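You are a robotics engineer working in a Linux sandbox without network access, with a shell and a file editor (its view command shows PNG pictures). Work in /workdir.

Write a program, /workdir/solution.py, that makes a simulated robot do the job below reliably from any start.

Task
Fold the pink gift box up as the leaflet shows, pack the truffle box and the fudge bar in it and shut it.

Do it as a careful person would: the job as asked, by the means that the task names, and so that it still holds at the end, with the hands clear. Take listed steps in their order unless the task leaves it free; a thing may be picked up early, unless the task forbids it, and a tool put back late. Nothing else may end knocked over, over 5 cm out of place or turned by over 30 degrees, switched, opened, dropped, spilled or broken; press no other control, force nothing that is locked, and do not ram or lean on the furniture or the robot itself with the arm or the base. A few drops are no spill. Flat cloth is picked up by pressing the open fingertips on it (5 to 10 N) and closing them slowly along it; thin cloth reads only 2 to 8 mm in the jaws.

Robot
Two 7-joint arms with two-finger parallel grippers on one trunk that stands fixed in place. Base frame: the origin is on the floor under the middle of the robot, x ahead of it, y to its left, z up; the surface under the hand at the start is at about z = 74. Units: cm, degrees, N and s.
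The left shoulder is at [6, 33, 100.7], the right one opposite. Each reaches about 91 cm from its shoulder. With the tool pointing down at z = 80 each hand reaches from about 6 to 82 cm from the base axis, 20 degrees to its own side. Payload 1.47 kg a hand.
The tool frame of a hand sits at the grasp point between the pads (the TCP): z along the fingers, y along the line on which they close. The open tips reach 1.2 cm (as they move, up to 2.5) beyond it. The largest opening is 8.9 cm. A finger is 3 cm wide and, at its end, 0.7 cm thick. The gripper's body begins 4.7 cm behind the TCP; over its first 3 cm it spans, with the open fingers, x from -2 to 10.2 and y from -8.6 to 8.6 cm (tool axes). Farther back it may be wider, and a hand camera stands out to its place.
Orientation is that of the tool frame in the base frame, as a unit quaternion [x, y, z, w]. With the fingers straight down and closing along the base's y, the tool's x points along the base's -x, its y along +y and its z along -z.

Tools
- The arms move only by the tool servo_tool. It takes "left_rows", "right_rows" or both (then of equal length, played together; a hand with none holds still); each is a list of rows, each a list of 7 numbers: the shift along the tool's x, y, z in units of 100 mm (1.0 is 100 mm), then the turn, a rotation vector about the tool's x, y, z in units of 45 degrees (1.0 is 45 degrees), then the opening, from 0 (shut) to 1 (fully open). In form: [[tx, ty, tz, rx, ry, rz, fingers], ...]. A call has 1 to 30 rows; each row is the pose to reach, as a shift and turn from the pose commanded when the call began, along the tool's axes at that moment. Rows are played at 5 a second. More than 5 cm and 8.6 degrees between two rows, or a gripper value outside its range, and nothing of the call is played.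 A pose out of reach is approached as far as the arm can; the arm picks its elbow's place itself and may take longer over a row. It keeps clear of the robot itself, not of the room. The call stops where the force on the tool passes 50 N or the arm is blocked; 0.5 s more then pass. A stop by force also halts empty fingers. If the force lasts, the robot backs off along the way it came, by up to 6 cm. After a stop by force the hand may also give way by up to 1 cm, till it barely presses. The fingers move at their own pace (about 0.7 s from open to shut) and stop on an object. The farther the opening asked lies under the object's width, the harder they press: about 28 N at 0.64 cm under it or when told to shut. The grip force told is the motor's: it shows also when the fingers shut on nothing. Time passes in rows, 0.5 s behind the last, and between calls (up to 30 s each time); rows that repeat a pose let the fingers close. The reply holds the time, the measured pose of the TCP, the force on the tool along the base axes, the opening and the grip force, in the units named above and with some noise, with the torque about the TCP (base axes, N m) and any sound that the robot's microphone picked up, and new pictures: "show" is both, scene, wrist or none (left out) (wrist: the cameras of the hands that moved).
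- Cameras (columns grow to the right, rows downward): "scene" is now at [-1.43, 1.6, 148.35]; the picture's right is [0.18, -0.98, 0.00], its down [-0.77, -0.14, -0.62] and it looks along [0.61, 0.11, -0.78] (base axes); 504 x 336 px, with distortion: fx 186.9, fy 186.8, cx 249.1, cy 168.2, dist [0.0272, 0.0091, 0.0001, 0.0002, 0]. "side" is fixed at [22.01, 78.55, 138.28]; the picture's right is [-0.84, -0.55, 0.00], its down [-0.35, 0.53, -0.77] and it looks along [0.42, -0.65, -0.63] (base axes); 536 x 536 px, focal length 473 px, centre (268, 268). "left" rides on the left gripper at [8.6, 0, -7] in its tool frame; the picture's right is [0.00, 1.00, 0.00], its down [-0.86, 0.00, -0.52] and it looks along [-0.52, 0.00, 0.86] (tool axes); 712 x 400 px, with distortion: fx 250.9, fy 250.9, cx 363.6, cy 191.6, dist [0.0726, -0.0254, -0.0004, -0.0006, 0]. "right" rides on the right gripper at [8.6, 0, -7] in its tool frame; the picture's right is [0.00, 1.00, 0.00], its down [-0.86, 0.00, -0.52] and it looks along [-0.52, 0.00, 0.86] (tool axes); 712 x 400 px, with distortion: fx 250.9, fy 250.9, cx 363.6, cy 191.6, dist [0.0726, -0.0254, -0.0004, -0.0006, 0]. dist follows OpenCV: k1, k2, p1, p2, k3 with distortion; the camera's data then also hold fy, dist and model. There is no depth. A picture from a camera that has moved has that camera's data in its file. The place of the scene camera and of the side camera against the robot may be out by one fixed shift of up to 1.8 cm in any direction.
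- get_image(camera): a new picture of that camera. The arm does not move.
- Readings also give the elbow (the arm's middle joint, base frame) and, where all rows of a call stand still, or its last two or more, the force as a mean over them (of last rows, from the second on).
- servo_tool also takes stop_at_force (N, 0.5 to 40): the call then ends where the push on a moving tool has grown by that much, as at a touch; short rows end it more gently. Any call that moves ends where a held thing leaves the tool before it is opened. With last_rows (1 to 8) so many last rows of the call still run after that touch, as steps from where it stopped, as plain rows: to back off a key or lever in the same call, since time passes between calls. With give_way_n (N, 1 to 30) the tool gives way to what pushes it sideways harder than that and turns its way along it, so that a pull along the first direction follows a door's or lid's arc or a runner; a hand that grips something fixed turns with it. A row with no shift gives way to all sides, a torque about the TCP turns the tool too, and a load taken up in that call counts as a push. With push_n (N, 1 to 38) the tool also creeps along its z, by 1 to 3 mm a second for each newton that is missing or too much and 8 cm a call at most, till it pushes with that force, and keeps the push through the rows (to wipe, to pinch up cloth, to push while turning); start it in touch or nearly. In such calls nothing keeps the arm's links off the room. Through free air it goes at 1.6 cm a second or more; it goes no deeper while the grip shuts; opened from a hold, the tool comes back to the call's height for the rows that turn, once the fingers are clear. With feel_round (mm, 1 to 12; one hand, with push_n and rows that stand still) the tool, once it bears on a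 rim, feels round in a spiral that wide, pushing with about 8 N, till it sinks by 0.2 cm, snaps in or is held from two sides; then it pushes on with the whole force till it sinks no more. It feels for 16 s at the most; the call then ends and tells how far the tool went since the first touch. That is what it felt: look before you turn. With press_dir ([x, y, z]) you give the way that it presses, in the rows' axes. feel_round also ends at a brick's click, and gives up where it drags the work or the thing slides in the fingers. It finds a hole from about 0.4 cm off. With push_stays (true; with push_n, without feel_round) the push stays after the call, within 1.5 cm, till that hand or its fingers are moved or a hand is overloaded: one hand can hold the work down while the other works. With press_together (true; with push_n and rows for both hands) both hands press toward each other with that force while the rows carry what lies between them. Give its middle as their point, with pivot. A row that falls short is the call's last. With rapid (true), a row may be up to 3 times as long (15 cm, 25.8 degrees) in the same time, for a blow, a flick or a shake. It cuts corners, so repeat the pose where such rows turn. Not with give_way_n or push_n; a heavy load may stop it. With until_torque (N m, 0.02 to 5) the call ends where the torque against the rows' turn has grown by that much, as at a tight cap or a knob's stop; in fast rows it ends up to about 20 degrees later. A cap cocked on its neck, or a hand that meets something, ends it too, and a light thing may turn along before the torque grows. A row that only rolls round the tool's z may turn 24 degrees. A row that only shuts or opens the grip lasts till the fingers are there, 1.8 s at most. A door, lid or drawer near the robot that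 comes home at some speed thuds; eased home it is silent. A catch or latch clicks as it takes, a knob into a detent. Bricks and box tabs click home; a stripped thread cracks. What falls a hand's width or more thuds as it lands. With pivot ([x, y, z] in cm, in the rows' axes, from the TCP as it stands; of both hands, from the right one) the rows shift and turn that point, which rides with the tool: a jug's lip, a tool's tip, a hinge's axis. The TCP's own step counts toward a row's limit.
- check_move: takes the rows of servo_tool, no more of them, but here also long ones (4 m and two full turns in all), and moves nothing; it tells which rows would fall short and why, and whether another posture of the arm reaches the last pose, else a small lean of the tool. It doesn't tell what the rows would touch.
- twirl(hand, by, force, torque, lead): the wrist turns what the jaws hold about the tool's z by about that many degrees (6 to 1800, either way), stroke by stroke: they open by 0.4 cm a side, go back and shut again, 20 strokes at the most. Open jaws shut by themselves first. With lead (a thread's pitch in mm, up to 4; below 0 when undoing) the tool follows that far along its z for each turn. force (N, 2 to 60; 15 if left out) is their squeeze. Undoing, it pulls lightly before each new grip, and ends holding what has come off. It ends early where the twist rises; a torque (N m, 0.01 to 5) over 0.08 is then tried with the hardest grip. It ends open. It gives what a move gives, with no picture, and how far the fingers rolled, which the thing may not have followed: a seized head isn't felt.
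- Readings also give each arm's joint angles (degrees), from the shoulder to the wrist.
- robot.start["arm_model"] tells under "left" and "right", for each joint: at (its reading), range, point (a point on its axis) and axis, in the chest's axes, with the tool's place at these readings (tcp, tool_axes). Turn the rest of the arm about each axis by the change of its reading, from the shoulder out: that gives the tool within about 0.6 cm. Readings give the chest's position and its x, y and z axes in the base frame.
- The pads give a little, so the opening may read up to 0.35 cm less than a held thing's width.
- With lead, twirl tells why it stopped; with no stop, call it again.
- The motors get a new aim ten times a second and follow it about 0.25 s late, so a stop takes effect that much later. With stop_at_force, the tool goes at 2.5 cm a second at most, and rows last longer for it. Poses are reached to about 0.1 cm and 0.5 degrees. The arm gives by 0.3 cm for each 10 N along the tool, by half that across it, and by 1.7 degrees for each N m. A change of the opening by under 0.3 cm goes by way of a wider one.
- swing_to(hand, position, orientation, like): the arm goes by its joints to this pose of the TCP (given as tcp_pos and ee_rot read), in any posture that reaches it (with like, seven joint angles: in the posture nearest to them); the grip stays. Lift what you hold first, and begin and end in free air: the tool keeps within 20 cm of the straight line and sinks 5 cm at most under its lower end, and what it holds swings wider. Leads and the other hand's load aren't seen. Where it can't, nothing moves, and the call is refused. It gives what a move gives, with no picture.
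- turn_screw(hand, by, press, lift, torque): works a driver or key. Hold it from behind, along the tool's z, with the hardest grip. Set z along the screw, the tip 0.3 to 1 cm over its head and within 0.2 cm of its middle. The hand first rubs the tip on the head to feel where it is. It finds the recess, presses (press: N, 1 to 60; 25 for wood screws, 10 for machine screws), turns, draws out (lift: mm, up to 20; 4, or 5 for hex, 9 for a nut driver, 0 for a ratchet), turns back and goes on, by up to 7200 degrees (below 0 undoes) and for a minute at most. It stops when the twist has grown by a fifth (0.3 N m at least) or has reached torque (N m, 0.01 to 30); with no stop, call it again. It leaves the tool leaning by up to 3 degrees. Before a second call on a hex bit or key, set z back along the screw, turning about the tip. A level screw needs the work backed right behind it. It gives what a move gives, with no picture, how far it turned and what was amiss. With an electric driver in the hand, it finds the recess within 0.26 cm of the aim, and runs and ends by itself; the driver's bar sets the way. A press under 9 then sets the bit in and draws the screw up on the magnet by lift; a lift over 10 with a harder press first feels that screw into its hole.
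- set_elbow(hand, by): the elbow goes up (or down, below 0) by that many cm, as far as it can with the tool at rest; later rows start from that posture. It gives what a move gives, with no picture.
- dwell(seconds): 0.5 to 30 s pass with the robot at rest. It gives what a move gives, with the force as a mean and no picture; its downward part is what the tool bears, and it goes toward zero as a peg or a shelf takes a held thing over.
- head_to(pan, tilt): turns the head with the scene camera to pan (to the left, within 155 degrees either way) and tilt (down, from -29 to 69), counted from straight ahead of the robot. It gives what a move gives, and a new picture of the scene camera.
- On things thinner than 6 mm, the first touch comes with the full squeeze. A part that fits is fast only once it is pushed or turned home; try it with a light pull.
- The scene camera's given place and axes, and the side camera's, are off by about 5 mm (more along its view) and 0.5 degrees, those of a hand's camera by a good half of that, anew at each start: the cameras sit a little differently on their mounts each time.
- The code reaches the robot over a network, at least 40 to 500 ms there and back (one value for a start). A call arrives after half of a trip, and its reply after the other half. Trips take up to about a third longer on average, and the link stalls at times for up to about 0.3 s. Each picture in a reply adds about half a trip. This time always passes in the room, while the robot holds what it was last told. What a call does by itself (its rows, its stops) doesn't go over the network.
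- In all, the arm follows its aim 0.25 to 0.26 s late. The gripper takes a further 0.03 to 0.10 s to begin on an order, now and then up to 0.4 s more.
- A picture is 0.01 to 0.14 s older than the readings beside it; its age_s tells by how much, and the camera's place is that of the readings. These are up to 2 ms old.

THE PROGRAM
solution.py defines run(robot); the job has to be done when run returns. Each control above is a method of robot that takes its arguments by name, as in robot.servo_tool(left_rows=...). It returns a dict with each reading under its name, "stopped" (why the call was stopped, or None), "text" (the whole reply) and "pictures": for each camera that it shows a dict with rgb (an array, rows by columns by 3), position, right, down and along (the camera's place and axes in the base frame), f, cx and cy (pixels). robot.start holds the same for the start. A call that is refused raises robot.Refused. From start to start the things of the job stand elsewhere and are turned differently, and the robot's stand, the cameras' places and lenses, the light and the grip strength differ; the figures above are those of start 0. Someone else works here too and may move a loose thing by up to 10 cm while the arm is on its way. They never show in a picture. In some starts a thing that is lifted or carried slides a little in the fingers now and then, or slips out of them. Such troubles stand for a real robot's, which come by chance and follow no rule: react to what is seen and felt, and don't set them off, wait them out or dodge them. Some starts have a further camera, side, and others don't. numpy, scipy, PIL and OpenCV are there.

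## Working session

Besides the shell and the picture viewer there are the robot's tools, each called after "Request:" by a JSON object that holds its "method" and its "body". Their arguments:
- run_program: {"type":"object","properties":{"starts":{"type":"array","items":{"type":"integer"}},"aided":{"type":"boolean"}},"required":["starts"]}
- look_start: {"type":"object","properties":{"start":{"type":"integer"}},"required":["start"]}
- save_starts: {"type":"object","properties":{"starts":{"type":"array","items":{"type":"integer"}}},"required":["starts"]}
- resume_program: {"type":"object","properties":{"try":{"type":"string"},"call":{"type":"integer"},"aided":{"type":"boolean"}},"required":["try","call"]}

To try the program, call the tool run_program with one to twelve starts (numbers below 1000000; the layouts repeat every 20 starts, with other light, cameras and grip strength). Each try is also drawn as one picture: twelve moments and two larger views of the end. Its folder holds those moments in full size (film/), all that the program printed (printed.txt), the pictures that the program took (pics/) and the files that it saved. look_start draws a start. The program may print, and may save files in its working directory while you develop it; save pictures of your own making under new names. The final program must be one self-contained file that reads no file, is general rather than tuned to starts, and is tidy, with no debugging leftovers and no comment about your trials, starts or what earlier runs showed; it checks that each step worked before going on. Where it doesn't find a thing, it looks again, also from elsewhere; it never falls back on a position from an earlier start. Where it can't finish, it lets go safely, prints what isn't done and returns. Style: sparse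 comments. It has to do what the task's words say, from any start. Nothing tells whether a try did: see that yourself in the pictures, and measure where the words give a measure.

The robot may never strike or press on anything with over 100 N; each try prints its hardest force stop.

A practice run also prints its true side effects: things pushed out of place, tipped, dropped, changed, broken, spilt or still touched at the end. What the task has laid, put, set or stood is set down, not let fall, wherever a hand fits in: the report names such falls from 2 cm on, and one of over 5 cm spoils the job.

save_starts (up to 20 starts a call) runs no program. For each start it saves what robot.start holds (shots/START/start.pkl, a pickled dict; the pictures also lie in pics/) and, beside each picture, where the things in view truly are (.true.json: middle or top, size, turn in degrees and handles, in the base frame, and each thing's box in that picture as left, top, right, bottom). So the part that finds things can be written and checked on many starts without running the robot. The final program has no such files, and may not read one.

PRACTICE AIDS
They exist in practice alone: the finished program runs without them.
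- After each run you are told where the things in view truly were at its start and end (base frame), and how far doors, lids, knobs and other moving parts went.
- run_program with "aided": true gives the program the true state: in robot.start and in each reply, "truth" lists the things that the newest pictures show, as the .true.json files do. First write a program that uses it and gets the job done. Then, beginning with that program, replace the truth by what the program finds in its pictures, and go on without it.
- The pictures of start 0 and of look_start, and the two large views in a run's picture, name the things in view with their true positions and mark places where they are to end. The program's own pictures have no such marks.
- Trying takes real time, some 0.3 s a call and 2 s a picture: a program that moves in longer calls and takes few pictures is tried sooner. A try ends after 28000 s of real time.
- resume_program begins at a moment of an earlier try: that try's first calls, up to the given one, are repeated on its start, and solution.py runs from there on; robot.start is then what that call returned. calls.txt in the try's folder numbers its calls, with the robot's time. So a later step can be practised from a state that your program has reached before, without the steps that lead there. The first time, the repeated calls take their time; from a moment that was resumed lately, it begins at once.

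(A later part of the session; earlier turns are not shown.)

```bash
cd /workdir/dev; ls -la; cat base.py kin.py motion.py box.py hold.py aid.py
```

```text
total 64
drwxr-xr-x 2 agent agent 4096 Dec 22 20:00 .
drwxr-xr-x 7 agent agent 4096 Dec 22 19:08 ..
-rw-r--r-- 1 agent agent 1898 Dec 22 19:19 aid.py
-rw-r--r-- 1 agent agent 2069 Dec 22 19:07 base.py
-rw-r--r-- 1 agent agent  519 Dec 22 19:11 box.py
-rwxr-xr-x 1 agent agent  127 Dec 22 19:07 build.sh
-rw-r--r-- 1 agent agent 1043 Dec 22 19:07 e1.py
-rw-r--r-- 1 agent agent 1752 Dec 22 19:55 e2.py
-rw-r--r-- 1 agent agent 1557 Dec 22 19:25 e3.py
-rw-r--r-- 1 agent agent 2226 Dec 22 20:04 e4.py
-rw-r--r-- 1 agent agent 1154 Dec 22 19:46 hold.py
-rw-r--r-- 1 agent agent 2378 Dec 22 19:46 kin.py
-rwxr-xr-x 1 agent agent  164 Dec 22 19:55 lg
-rw-r--r-- 1 agent agent 3346 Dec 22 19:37 motion.py
-rw-r--r-- 1 agent agent 1194 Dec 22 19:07 tools.py
import time
import numpy as np
import cv2
from scipy.spatial.transform import Rotation as Rot

HANDS = ("left", "right")
MAX_OPEN = 8.9
UP = np.array([0.0, 0.0, 1.0])


def unit(v):
    v = np.asarray(v, float)
    return v / np.linalg.norm(v)


def rot(axis, deg):
    return Rot.from_rotvec(unit(axis) * np.radians(deg)).as_matrix()


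def frame(z, x=None, y=None):
    z = unit(z)
    if x is not None:
        x = unit(np.asarray(x, float) - z * np.dot(x, z))
        return np.column_stack([x, np.cross(z, x), z])
    y = unit(np.asarray(y, float) - z * np.dot(y, z))
    return np.column_stack([np.cross(y, z), y, z])


def angle_between(Ra, Rb):
    return np.degrees(np.linalg.norm(Rot.from_matrix(Ra.T @ Rb).as_rotvec()))


class Camera:
    def __init__(self, pic):
        self.rgb = pic.get("rgb")
        self.pos = np.array(pic["position"], float)
        self.R = np.column_stack([pic["right"], pic["down"], pic["along"]]).astype(float)
        self.K = np.array([[pic["f"], 0, pic["cx"]], [0, pic.get("fy", pic["f"]), pic["cy"]], [0, 0, 1.0]])
        self.dist = np.array(pic.get("dist", np.zeros(5)), float)

    def project(self, pts):
        q = (np.asarray(pts, float) - self.pos) @ self.R
        depth = q[..., 2]
        x, y = q[..., 0] / np.maximum(depth, 1e-3), q[..., 1] / np.maximum(depth, 1e-3)
        r2 = np.minimum(x * x + y * y, 3.2)
        k1, k2, p1, p2, k3 = self.dist
        g = 1 + r2 * (k1 + r2 * (k2 + r2 * k3))
        xd = x * g + 2 * p1 * x * y + p2 * (r2 + 2 * x * x)
        yd = y * g + p1 * (r2 + 2 * y * y) + 2 * p2 * x * y
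        uv = np.stack([self.K[0, 0] * xd + self.K[0, 2], self.K[1, 1] * yd + self.K[1, 2]], -1)
        return np.where(depth[..., None] > 1.0, uv, -1e4)

    def rays(self, uv):
        uv = np.asarray(uv, float).reshape(-1, 1, 2)
        n = cv2.undistortPoints(uv, self.K, self.dist).reshape(-1, 2)
        return np.column_stack([n, np.ones(len(n))]) @ self.R.T

    def on_plane(self, uv, z):
        d = self.rays(uv)
        return self.pos + d * ((z - self.pos[2]) / d[:, 2])[:, None]


POSTURE = np.array([0, 0.3, 1.0, 0, 0.3, 0, 0])


class Chain:
    def __init__(self, start, hand):
        m = start["arm_model"][hand]
        o, C = np.array(start["chest position"], float), np.array(start["chest axes"], float).T
        self.q0 = np.radians(m["at"])
        self.lo, self.hi = np.radians(m["range"]).T
        self.points = o + np.array(m["point"]) @ C.T
        self.axes = np.array([unit(a) for a in m["axis"]]) @ C.T
        self.tcp = o + C @ np.array(m["tcp"])
        self.tool = Rot.from_matrix(C @ np.array(m["tool_axes"]).T).as_matrix()
        self.shoulder = self.points[0]

    def forward(self, q):
        turns = Rot.from_rotvec(self.axes * (q - self.q0)[:, None]).as_matrix()
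        R, t = np.eye(3), np.zeros(3)
        points, axes = np.empty((7, 3)), np.empty((7, 3))
        for i in range(7):
            points[i], axes[i] = R @ self.points[i] + t, R @ self.axes[i]
            R = R @ turns[i]
            t = points[i] - R @ self.points[i]
        p = R @ self.tcp + t
        return p, R @ self.tool, np.vstack([np.cross(axes, p - points).T, axes.T]), points

    def solve(self, pose, q, steps=40):
        q = np.array(q, float)
        mid, half = (self.lo + self.hi) / 2, (self.hi - self.lo) / 2
        scale = np.array([1, 1, 1, 20, 20, 20.0])
        for _ in range(steps):
            p, R, J, _ = self.forward(q)
            err = np.r_[pose.p - p, Rot.from_matrix(pose.R @ R.T).as_rotvec()] * scale
            J = J * scale[:, None]
            inverse = J.T @ np.linalg.inv(J @ J.T + 0.5 * np.eye(6))
            slope = POSTURE * q + 3 * ((q - mid) / half) ** 9 / half
            step = inverse @ (err * min(1.0, 12 / max(np.linalg.norm(err), 1e-9))) - 0.25 * (slope - np.linalg.pinv(J) @ (J @ slope))
            q = np.clip(q + np.clip(step, -0.4, 0.4), self.lo, self.hi)
        p, R, _, _ = self.forward(q)
        miss = np.linalg.norm(pose.p - p) + angle_between(R, pose.R) / 3
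        return q, miss, float(POSTURE @ q ** 2 / 2 + 0.3 * np.sum(((q - mid) / half) ** 10))

    def posture(self, pose):
        d = pose.p - 25 * pose.R[:, 2] - self.shoulder
        first = np.arctan2(d[1], d[0]) * np.sign(self.axes[0][2])
        found = [self.solve(pose, np.r_[first, np.radians([25, 0, 110, 0, 50, roll])]) for roll in (-110, 0, 110)]
        return min(found, key=lambda f: 10 * max(f[1] - 0.1, 0) + f[2])


class Stop(Exception):
    pass


class Pose:
    def __init__(self, p, R, w):
        self.p, self.R, self.w = np.array(p, float), np.array(R, float), float(w)

    def but(self, p=None, R=None, w=None):
        return Pose(self.p if p is None else p, self.R if R is None else R, self.w if w is None else w)

    def moved(self, d):
        return self.but(p=self.p + np.asarray(d, float))

    def towards(self, other, s):
        turn = Rot.from_matrix(self.R.T @ other.R).as_rotvec()
        return Pose(self.p + s * (other.p - self.p), self.R @ Rot.from_rotvec(s * turn).as_matrix(),
                    self.w + s * (other.w - self.w))


class Arms:
    def __init__(self, robot):
        self.robot = robot
        self.last = robot.start
        self.chain = {h: Chain(robot.start, h) for h in HANDS} if "arm_model" in robot.start else None
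        self.aim = {}
        for h in HANDS:
            self.aim[h] = self.pose(h)

    def pose(self, h):
        r = self.last
        return Pose(r[h + "_tcp_pos"], Rot.from_quat(r[h + "_ee_rot"]).as_matrix(), r[h + "_gripper_width"])

    def force(self, h):
        return np.array(self.last[h + "_wrist_force"], float)

    def joints(self, h):
        return np.array(self.last[h + "_joint angles"], float)

    def resync(self, h):
        self.aim[h] = self.pose(h).but(w=self.aim[h].w)

    def rows(self, h, poses):
        a = self.aim[h]
        return [[*map(float, a.R.T @ (q.p - a.p) / 10),
                 *map(float, np.degrees(Rot.from_matrix(a.R.T @ q.R).as_rotvec()) / 45),
                 float(np.clip(q.w / MAX_OPEN, 0, 1))] for q in poses]

    def densify(self, paths, cm, deg):
        n = max(len(v) for v in paths.values())
        paths = {h: list(v) + [v[-1]] * (n - len(v)) for h, v in paths.items()}
        out = {h: [] for h in paths}
        prev = {h: self.aim[h] for h in paths}
        for i in range(n):
            steps = max(max(np.linalg.norm(v[i].p - prev[h].p) / cm, angle_between(prev[h].R, v[i].R) / deg)
                        for h, v in paths.items())
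            steps = max(1, int(np.ceil(steps - 1e-6)))
            for h, v in paths.items():
                out[h] += [prev[h].towards(v[i], (k + 1) / steps) for k in range(steps)]
                prev[h] = v[i]
        return out

    def go(self, paths, cm=4.5, deg=8.0, **options):
        paths = {h: [v] if isinstance(v, Pose) else v for h, v in paths.items()}
        dense = self.densify(paths, cm, deg)
        n = len(next(iter(dense.values())))
        i = 0
        while i < n:
            j = min(n, i + 30)
            while j > i + 1 and any(angle_between(self.aim[h].R, q.R) > 150 for h, v in dense.items() for q in v[i:j]):
                j -= 1
            args = {h + "_rows": self.rows(h, v[i:j]) for h, v in dense.items()}
            self.last = self.robot.servo_tool(**args, **options)
            for h, v in dense.items():
                self.aim[h] = v[j - 1]
            self.trace(dense, i, j)
            if self.last["stopped"]:
                for h in dense:
                    self.resync(h)
                return False
            i = j
        return True

    def trace(self, dense, i, j):
        pass

    def look(self, name):
        r = self.robot.get_image(camera=name)
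        self.last_pic = r
        return Camera(r["pictures"][name])


def reach(w):
    return float(np.interp(w, [0, 2, 4, 6, 7.5, 8.9], [2.5, 2.48, 2.35, 2.05, 1.7, 1.2]))


class Box:
    def __init__(self, x, y, z, yaw):
        self.o, self.yaw, self.R = np.array([x, y, z], float), float(yaw), rot(UP, yaw)

    def at(self, p):
        return self.o + np.asarray(p, float) @ self.R.T

    def local(self, p):
        return (np.asarray(p, float) - self.o) @ self.R

    def tip(self, p, R, w=0.0):
        R = self.R @ R
        return Pose(self.at(p) - R[:, 2] * reach(w), R, w)


JOINT_GIVE = np.array([3e-6, 2e-5, 8e-6, 8e-6, 5e-5, 3e-5, 5e-5])


def give(A, h):
    J = A.chain[h].forward(np.radians(A.joints(h)))[2][:3]
    return (J * JOINT_GIVE) @ J.T


def touch_down(A, h, depth=2.0, force=3.0):
    return not A.go({h: A.aim[h].moved([0, 0, -depth])}, cm=0.15, stop_at_force=force)


def press(A, h, force):
    want, felt = np.array([0, 0, force]), np.zeros(3)
    for _ in range(4):
        A.go({h: [A.aim[h].moved(-0.85 * give(A, h) @ (want - felt))] * 5})
        felt = np.array(A.last.get(h + "_mean force", A.force(h)))
        if abs(felt[2] - force) < 0.2 * force and np.linalg.norm(felt[:2]) < 0.12 * force:
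            break
    return felt


def swing(A, h, pose):
    q, miss, cost = A.chain[h].posture(pose)
    A.last = A.robot.swing_to(hand=h, position=list(map(float, pose.p)), orientation=list(map(float, Rot.from_matrix(pose.R).as_quat())),
                              like=list(map(float, np.degrees(q))))
    A.aim[h] = pose.but(w=A.aim[h].w)
    log("swing", h, np.round(np.degrees(q)), round(miss, 2), round(cost, 2), A.joints(h), A.last["t"], np.round(A.pose(h).p - pose.p, 2), A.last["stopped"])


SHORT = {"front wall": "F", "back wall": "B", "right outer wall": "Ro", "left outer wall": "Lo", "right wall top": "Rt",
         "left wall top": "Lt", "right inner wall": "Ri", "left inner wall": "Li", "right front ear": "RFe",
         "left front ear": "LFe", "right back ear": "RBe", "left back ear": "LBe", "lid": "Lid", "tuck flap": "Tk",
         "right lid wing": "Rw", "left lid wing": "Lw"}


def log(*a):
    with open("log.txt", "a") as f:
        print(*a, file=f)


def things(r):
    t = r.get("truth") or []
    if isinstance(t, dict):
        t = t["things"]
    return {x["name"]: x for x in t}


def say(A, tag, cams=(), hands=HANDS, box=None):
    T = {}
    for c in cams:
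        A.look(c)
        T.update(things(A.last_pic))
    s = " ".join("%s=%.0f" % (v, T["pink gift box " + k]["now"]) for k, v in SHORT.items() if "pink gift box " + k in T and abs(T["pink gift box " + k]["now"]) >= 0.5)
    b = T.get("pink gift box")
    if b:
        s += " box%s y%s t%s" % (b["centre"], b["yaw"], b["tilt"])
    o = ""
    for h in hands:
        q = A.pose(h)
        f = A.force(h)
        e = q.p - A.aim[h].p
        p = q.p + q.R[:, 2] * reach(q.w)
        if box is not None:
            f, e, p = box.R.T @ f, box.R.T @ e, box.local(p)
        o += " %s tip%s f%s e%s a%.1f" % (h[0], np.round(p, 2).tolist(), np.round(f, 1).tolist(), np.round(e, 2).tolist(),
                                          angle_between(q.R, A.aim[h].R))
    snd = [l for l in A.last["text"].split("\n") if "sound" in l or "heard" in l]
    log(tag, "|", o, "|", s, (A.last["stopped"] or "")[:60], *snd)
    return T


def true_box(A, cams=("left", "scene")):
    b = things(A.robot.start).get("pink gift box")
    for c in cams:
        if b is None:
            A.look(c)
            b = things(A.last_pic).get("pink gift box")
    return Box(b["centre"][0], b["centre"][1], 74.0, b["yaw"])
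```

```bash
cd /workdir/dev; cat e4.py; cat build.sh; cat lg; cat tools.py; ls ../runs; ls ../start0/pics
```

```text
def run(robot):
    A = Arms(robot)
    B = true_box(A)
    RH = frame([-0.57, 0, -0.82], x=[-1, 0, 0])
    RL = frame([0, 0, -1], x=[0, -1, 0])
    def pad(v, z, u=-3.2):
        return B.tip([u, v - 1.5, z], RL)
    swing(A, "right", B.tip([2, -1, 20], RH))
    swing(A, "left", pad(-14, 20))
    A.go({"left": pad(-14, 0.8), "right": B.tip([2, -1, 1.8], RH)})
    touch_down(A, "left")
    z0 = 0.8 + A.pose("left").p[2] - pad(-14, 0.8).p[2]
    A.go({"left": pad(-14, z0 + 0.1)})
    touch_down(A, "right")
    log(z0, press(A, "right", 21))
    def arc(a, over, dz=0.0):
        r = np.radians(a)
        return pad(-12.95 + over + 6.3 * (1 - np.cos(r)), z0 + dz + 6.3 * np.sin(r))
    over = 0.55
    A.go({"left": [arc(0, -.3, 0.1), arc(0, 0, 0.05), arc(0, over / 2, .05), arc(0, over, .08)]})
    for top, o in ((10, .6), (15, .65), (20, .7), (25, .75), (30, .8), (35, .8), (42, .8)):
        A.go({"left": [arc(top, o)] * 6}, cm=0.2)
        say(A, "%d %s" % (top, A.last.get("left_mean force")), ["left"], ["left"], box=B)
    A.go({"left": [pad(-13.5, 3.6)] * 6}, cm=0.3)
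    say(A, "back", ["left"], ["left"], box=B)
    A.go({"right": [B.tip([2, -1, 2], RH), B.tip([7, -1, 1.8], RH)]})
    touch_down(A, "right")
    log(z0, press(A, "right", 18))
    for v in (-10.5, -9.5, -8, -6.7, -5.5, -4.5, -3.5):
        A.go({"left": [pad(v, 2.9, -5)] * 8}, cm=0.5)
        say(A, "push %.1f %s" % (v, A.last.get("left_mean force")), ["left"], [], box=B)
        A.go({"left": [pad(-14, 2.9, -5)] * 3}, cm=1)
        say(A, "free", ["left"], [], box=B)
    A.last = robot.dwell(seconds=20)
    say(A, "later", ["left", "side"], box=B)
    A.go({"left": pad(-14, 20), "right": B.tip([12, -1, 20], RH)})
    for w in (0, 8.9):
        for cam in ([0, -1, 0], [1, 0, 0]):
            swing(A, "left", Pose([45, 25, 92], frame([0, 0, -1], x=cam), w))
            A.go({"left": [A.aim["left"].but(w=w)] * 5})
            if w == 0 and cam[1]:
                swing(A, "right", Pose([45, -2, 100], frame([0, 0.86, 0.52], x=[0, 0, 1]), 8.9).moved([0, -5, -3]))
                A.go({"right": [A.aim["right"].but(w=8.9)] * 5})
            A.look("right")
            log("photo", A.last["left_tcp_pos"], A.last["left_ee_rot"])
#!/bin/bash
cd /workdir/dev; cat "$@" > ../solution.py; python3 -c "import ast;ast.parse(open('/workdir/solution.py').read())"
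#!/bin/bash
cd /workdir/runs; n=${1:-1}; for d in $(ls -d */ | tail -$n); do echo "== $d"; sed -E 's/ e\[[^]]*\] a[0-9.]+//g' ${d}log.txt | cut -c1-${2:-220}; done
import json,pickle,glob,os,sys
sys.path.insert(0,'/workdir/dev')
from base import *
def load_cam(png):
    d=json.load(open(png[:-4]+'.json')); d['rgb']=cv2.imread(png)[:,:,::-1].copy(); return Camera(d)
def truth(s):
    T={}
    for f in glob.glob(f'/workdir/shots/{s}/pics/*.true.json'):
        for t in json.load(open(f))['things']: T[t['name']]=t
    return T
def start(s): return pickle.load(open(f'/workdir/shots/{s}/start.pkl','rb'))
def save(name,rgb,scale=1):
    if scale!=1: rgb=cv2.resize(rgb,None,fx=scale,fy=scale,interpolation=cv2.INTER_CUBIC if scale>1 else cv2.INTER_AREA)
    cv2.imwrite('/workdir/pics/'+name,rgb[:,:,::-1])
def ortho(cam,o,ex,ey,w,h,res):
    u,v=np.meshgrid(np.arange(0,w,res),np.arange(0,h,res))
    P=np.array(o)+u[...,None]*np.array(ex)+v[...,None]*np.array(ey)
    uv=cam.project(P).astype(np.float32)
    return cv2.remap(cam.rgb,uv[...,0],uv[...,1],cv2.INTER_CUBIC)
def montage(ims,cols):
    h=max(i.shape[0] for i in ims); w=max(i.shape[1] for i in ims)
    rows=(len(ims)+cols-1)//cols
    W=np.zeros((h*rows,w*cols,3),np.uint8)
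    for k,i in enumerate(ims): W[(k//cols)*h:(k//cols)*h+i.shape[0],(k%cols)*w:(k%cols)*w+i.shape[1]]=i
    return W
002_start12
003_start7
004_start7
005_start12
006_start7
007_start7
008_start7
009_start7
010_start7
011_start7
012_start7
000_left.json
000_left.png
000_right.json
000_right.png
000_scene.json
000_scene.png
000_side.json
000_side.png
```

View /workdir/start0/pics/000_side.png

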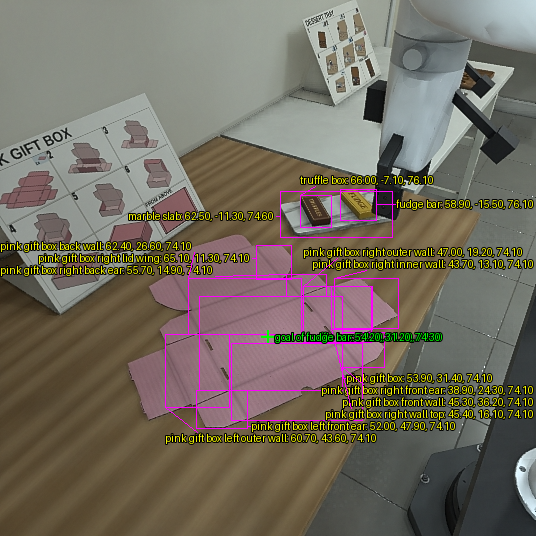

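View /workdir/start0/pics/000_left.png

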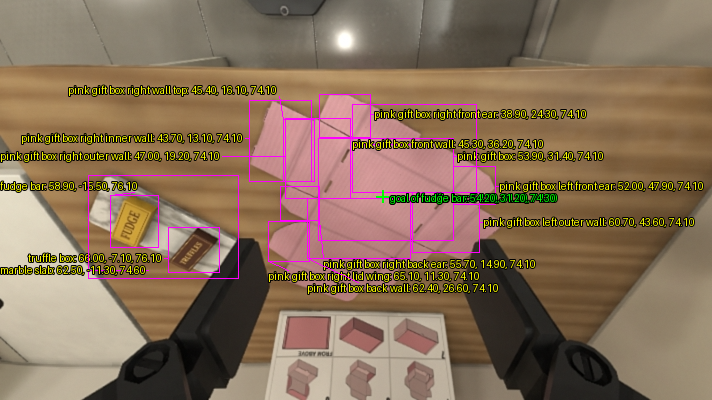

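```bash
cd /workdir; ls pics; python3 -c "
import json
d=json.load(open('shots/7/pics/000_left.true.json'))
for t in d['things']: print(json.dumps(t))
print([k for k in d if k!='things'])
"; cat runs/012_start7/printed.txt | tail -30
```

```text
a.png
all_scene.png
all_side.png
blank0.png
fing.png
leaf.png
ortho_all.png
{"name": "pink gift box", "centre": [48.2, 17.1, 74.1], "size": [21.6, 13.3, 0.3], "yaw": -87.0, "tilt": 0, "foot_top_z": [74.0, 74.3], "box": [207, 108, 375, 203]}
{"name": "truffle box", "centre": [61.8, -11.3, 76.1], "size": [10.5, 4.4, 1.8], "yaw": 131.0, "tilt": 0, "foot_top_z": [75.2, 77.0], "box": [98, 213, 164, 268]}
{"name": "pink gift box inside", "top": [48.6, 17.2, 74.3], "size": [17.2, 10.6], "yaw": -87.0}
{"name": "fudge bar", "centre": [54.0, -19.0, 76.1], "size": [10.5, 4.4, 1.8], "yaw": 138.0, "tilt": 0, "foot_top_z": [75.2, 77.0], "box": [22, 166, 83, 233]}
{"name": "pink gift box left front ear", "centre": [37.7, 30.0, 74.1], "handles": [[38.0, 32.5, 74.1]], "moves": "turns", "axis": [1.0, 0.06, 0.0], "pivot": [37.7, 27.0, 74.1], "now": -0.0, "shut_open": [90.0, 0.0], "box": [366, 57, 419, 108]}
{"name": "pink gift box left outer wall", "centre": [47.4, 31.1, 74.1], "moves": "turns", "axis": [1.0, 0.06, 0.0], "pivot": [47.6, 28.0, 74.1], "now": 0.0, "shut_open": [90.0, 0.0], "box": [371, 106, 421, 197]}
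{"name": "pink gift box right inner wall", "centre": [49.5, -3.7, 74.1], "handles": [[49.6, -6.1, 74.1]], "moves": "turns", "axis": [-1.0, -0.06, 0.0], "pivot": [49.3, -0.6, 74.1], "now": 0.0, "shut_open": [90.0, 0.0], "box": [109, 122, 195, 204]}
{"name": "pink gift box left wall top", "centre": [47.2, 34.6, 74.1], "moves": "turns", "axis": [1.0, 0.06, 0.0], "pivot": [47.2, 34.2, 74.1], "now": 0.0, "shut_open": [90.0, 0.0], "box": [415, 109, 425, 192]}
{"name": "marble slab", "centre": [57.9, -15.2, 74.6], "size": [13.0, 25.0, 1.2], "yaw": 135.0, "tilt": 0, "foot_top_z": [74.0, 75.2], "box": [-2, 138, 197, 275]}
{"name": "pink gift box front wall", "centre": [38.4, 16.6, 74.1], "moves": "turns", "axis": [-0.06, 1.0, 0.0], "pivot": [41.6, 16.7, 74.1], "now": 0.0, "shut_open": [90.0, 0.0], "box": [188, 53, 370, 120]}
{"name": "pink gift box left inner wall", "centre": [47.0, 38.0, 74.1], "handles": [[46.8, 40.3, 74.1]], "moves": "turns", "axis": [1.0, 0.06, 0.0], "pivot": [47.1, 34.9, 74.1], "now": 0.0, "shut_open": [90.0, 0.0], "box": [419, 107, 473, 192]}
{"name": "pink gift box right wall top", "centre": [49.3, -0.3, 74.1], "moves": "turns", "axis": [-1.0, -0.06, 0.0], "pivot": [49.2, 0.0, 74.1], "now": 0.0, "shut_open": [90.0, 0.0], "box": [156, 123, 199, 204]}
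{"name": "pink gift box left back ear", "centre": [57.1, 31.2, 74.1], "handles": [[56.5, 33.6, 74.1]], "moves": "turns", "axis": [1.0, 0.06, 0.0], "pivot": [57.4, 28.2, 74.1], "now": 0.0, "shut_open": [90.0, 0.0], "box": [373, 196, 412, 226]}
{"name": "pink gift box right front ear", "centre": [39.4, 3.1, 74.1], "handles": [[39.9, 0.7, 74.1]], "moves": "turns", "axis": [-1.0, -0.06, 0.0], "pivot": [39.0, 6.1, 74.1], "now": -0.0, "shut_open": [90.0, 0.0], "box": [143, 66, 209, 119]}
{"name": "pink gift box right outer wall", "centre": [49.0, 3.2, 74.1], "moves": "turns", "axis": [-1.0, -0.06, 0.0], "pivot": [48.9, 6.3, 74.1], "now": 0.0, "shut_open": [90.0, 0.0], "box": [158, 117, 240, 206]}
{"name": "pink gift box back wall", "centre": [58.0, 17.7, 74.1], "moves": "turns", "axis": [0.06, -1.0, 0.0], "pivot": [54.8, 17.5, 74.1], "now": -0.0, "shut_open": [90.0, 0.0], "box": [242, 197, 375, 234]}
['time_s']
Traceback (most recent call last):
  File "solution.py", line 345, in run
    swing(A, "right", Pose([45, -2, 100], frame([0, 0.86, 0.52], x=[0, 0, 1]), 8.9).moved([0, -5, -3]))
    ~~~~~^^^^^^^^^^^^^^^^^^^^^^^^^^^^^^^^^^^^^^^^^^^^^^^^^^^^^^^^^^^^^^^^^^^^^^^^^^^^^^^^^^^^^^^^^^^^^^
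  File "solution.py", line 247, in swing
    A.last = A.robot.swing_to(hand=h, position=list(map(float, pose.p)), orientation=list(map(float, Rot.from_matrix(pose.R).as_quat())),
             ~~~~~~~~~~~~~~~~^^^^^^^^^^^^^^^^^^^^^^^^^^^^^^^^^^^^^^^^^^^^^^^^^^^^^^^^^^^^^^^^^^^^^^^^^^^^^^^^^^^^^^^^^^^^^^^^^^^^^^^^^^^^
Refused: it found no way there; nothing moved
```

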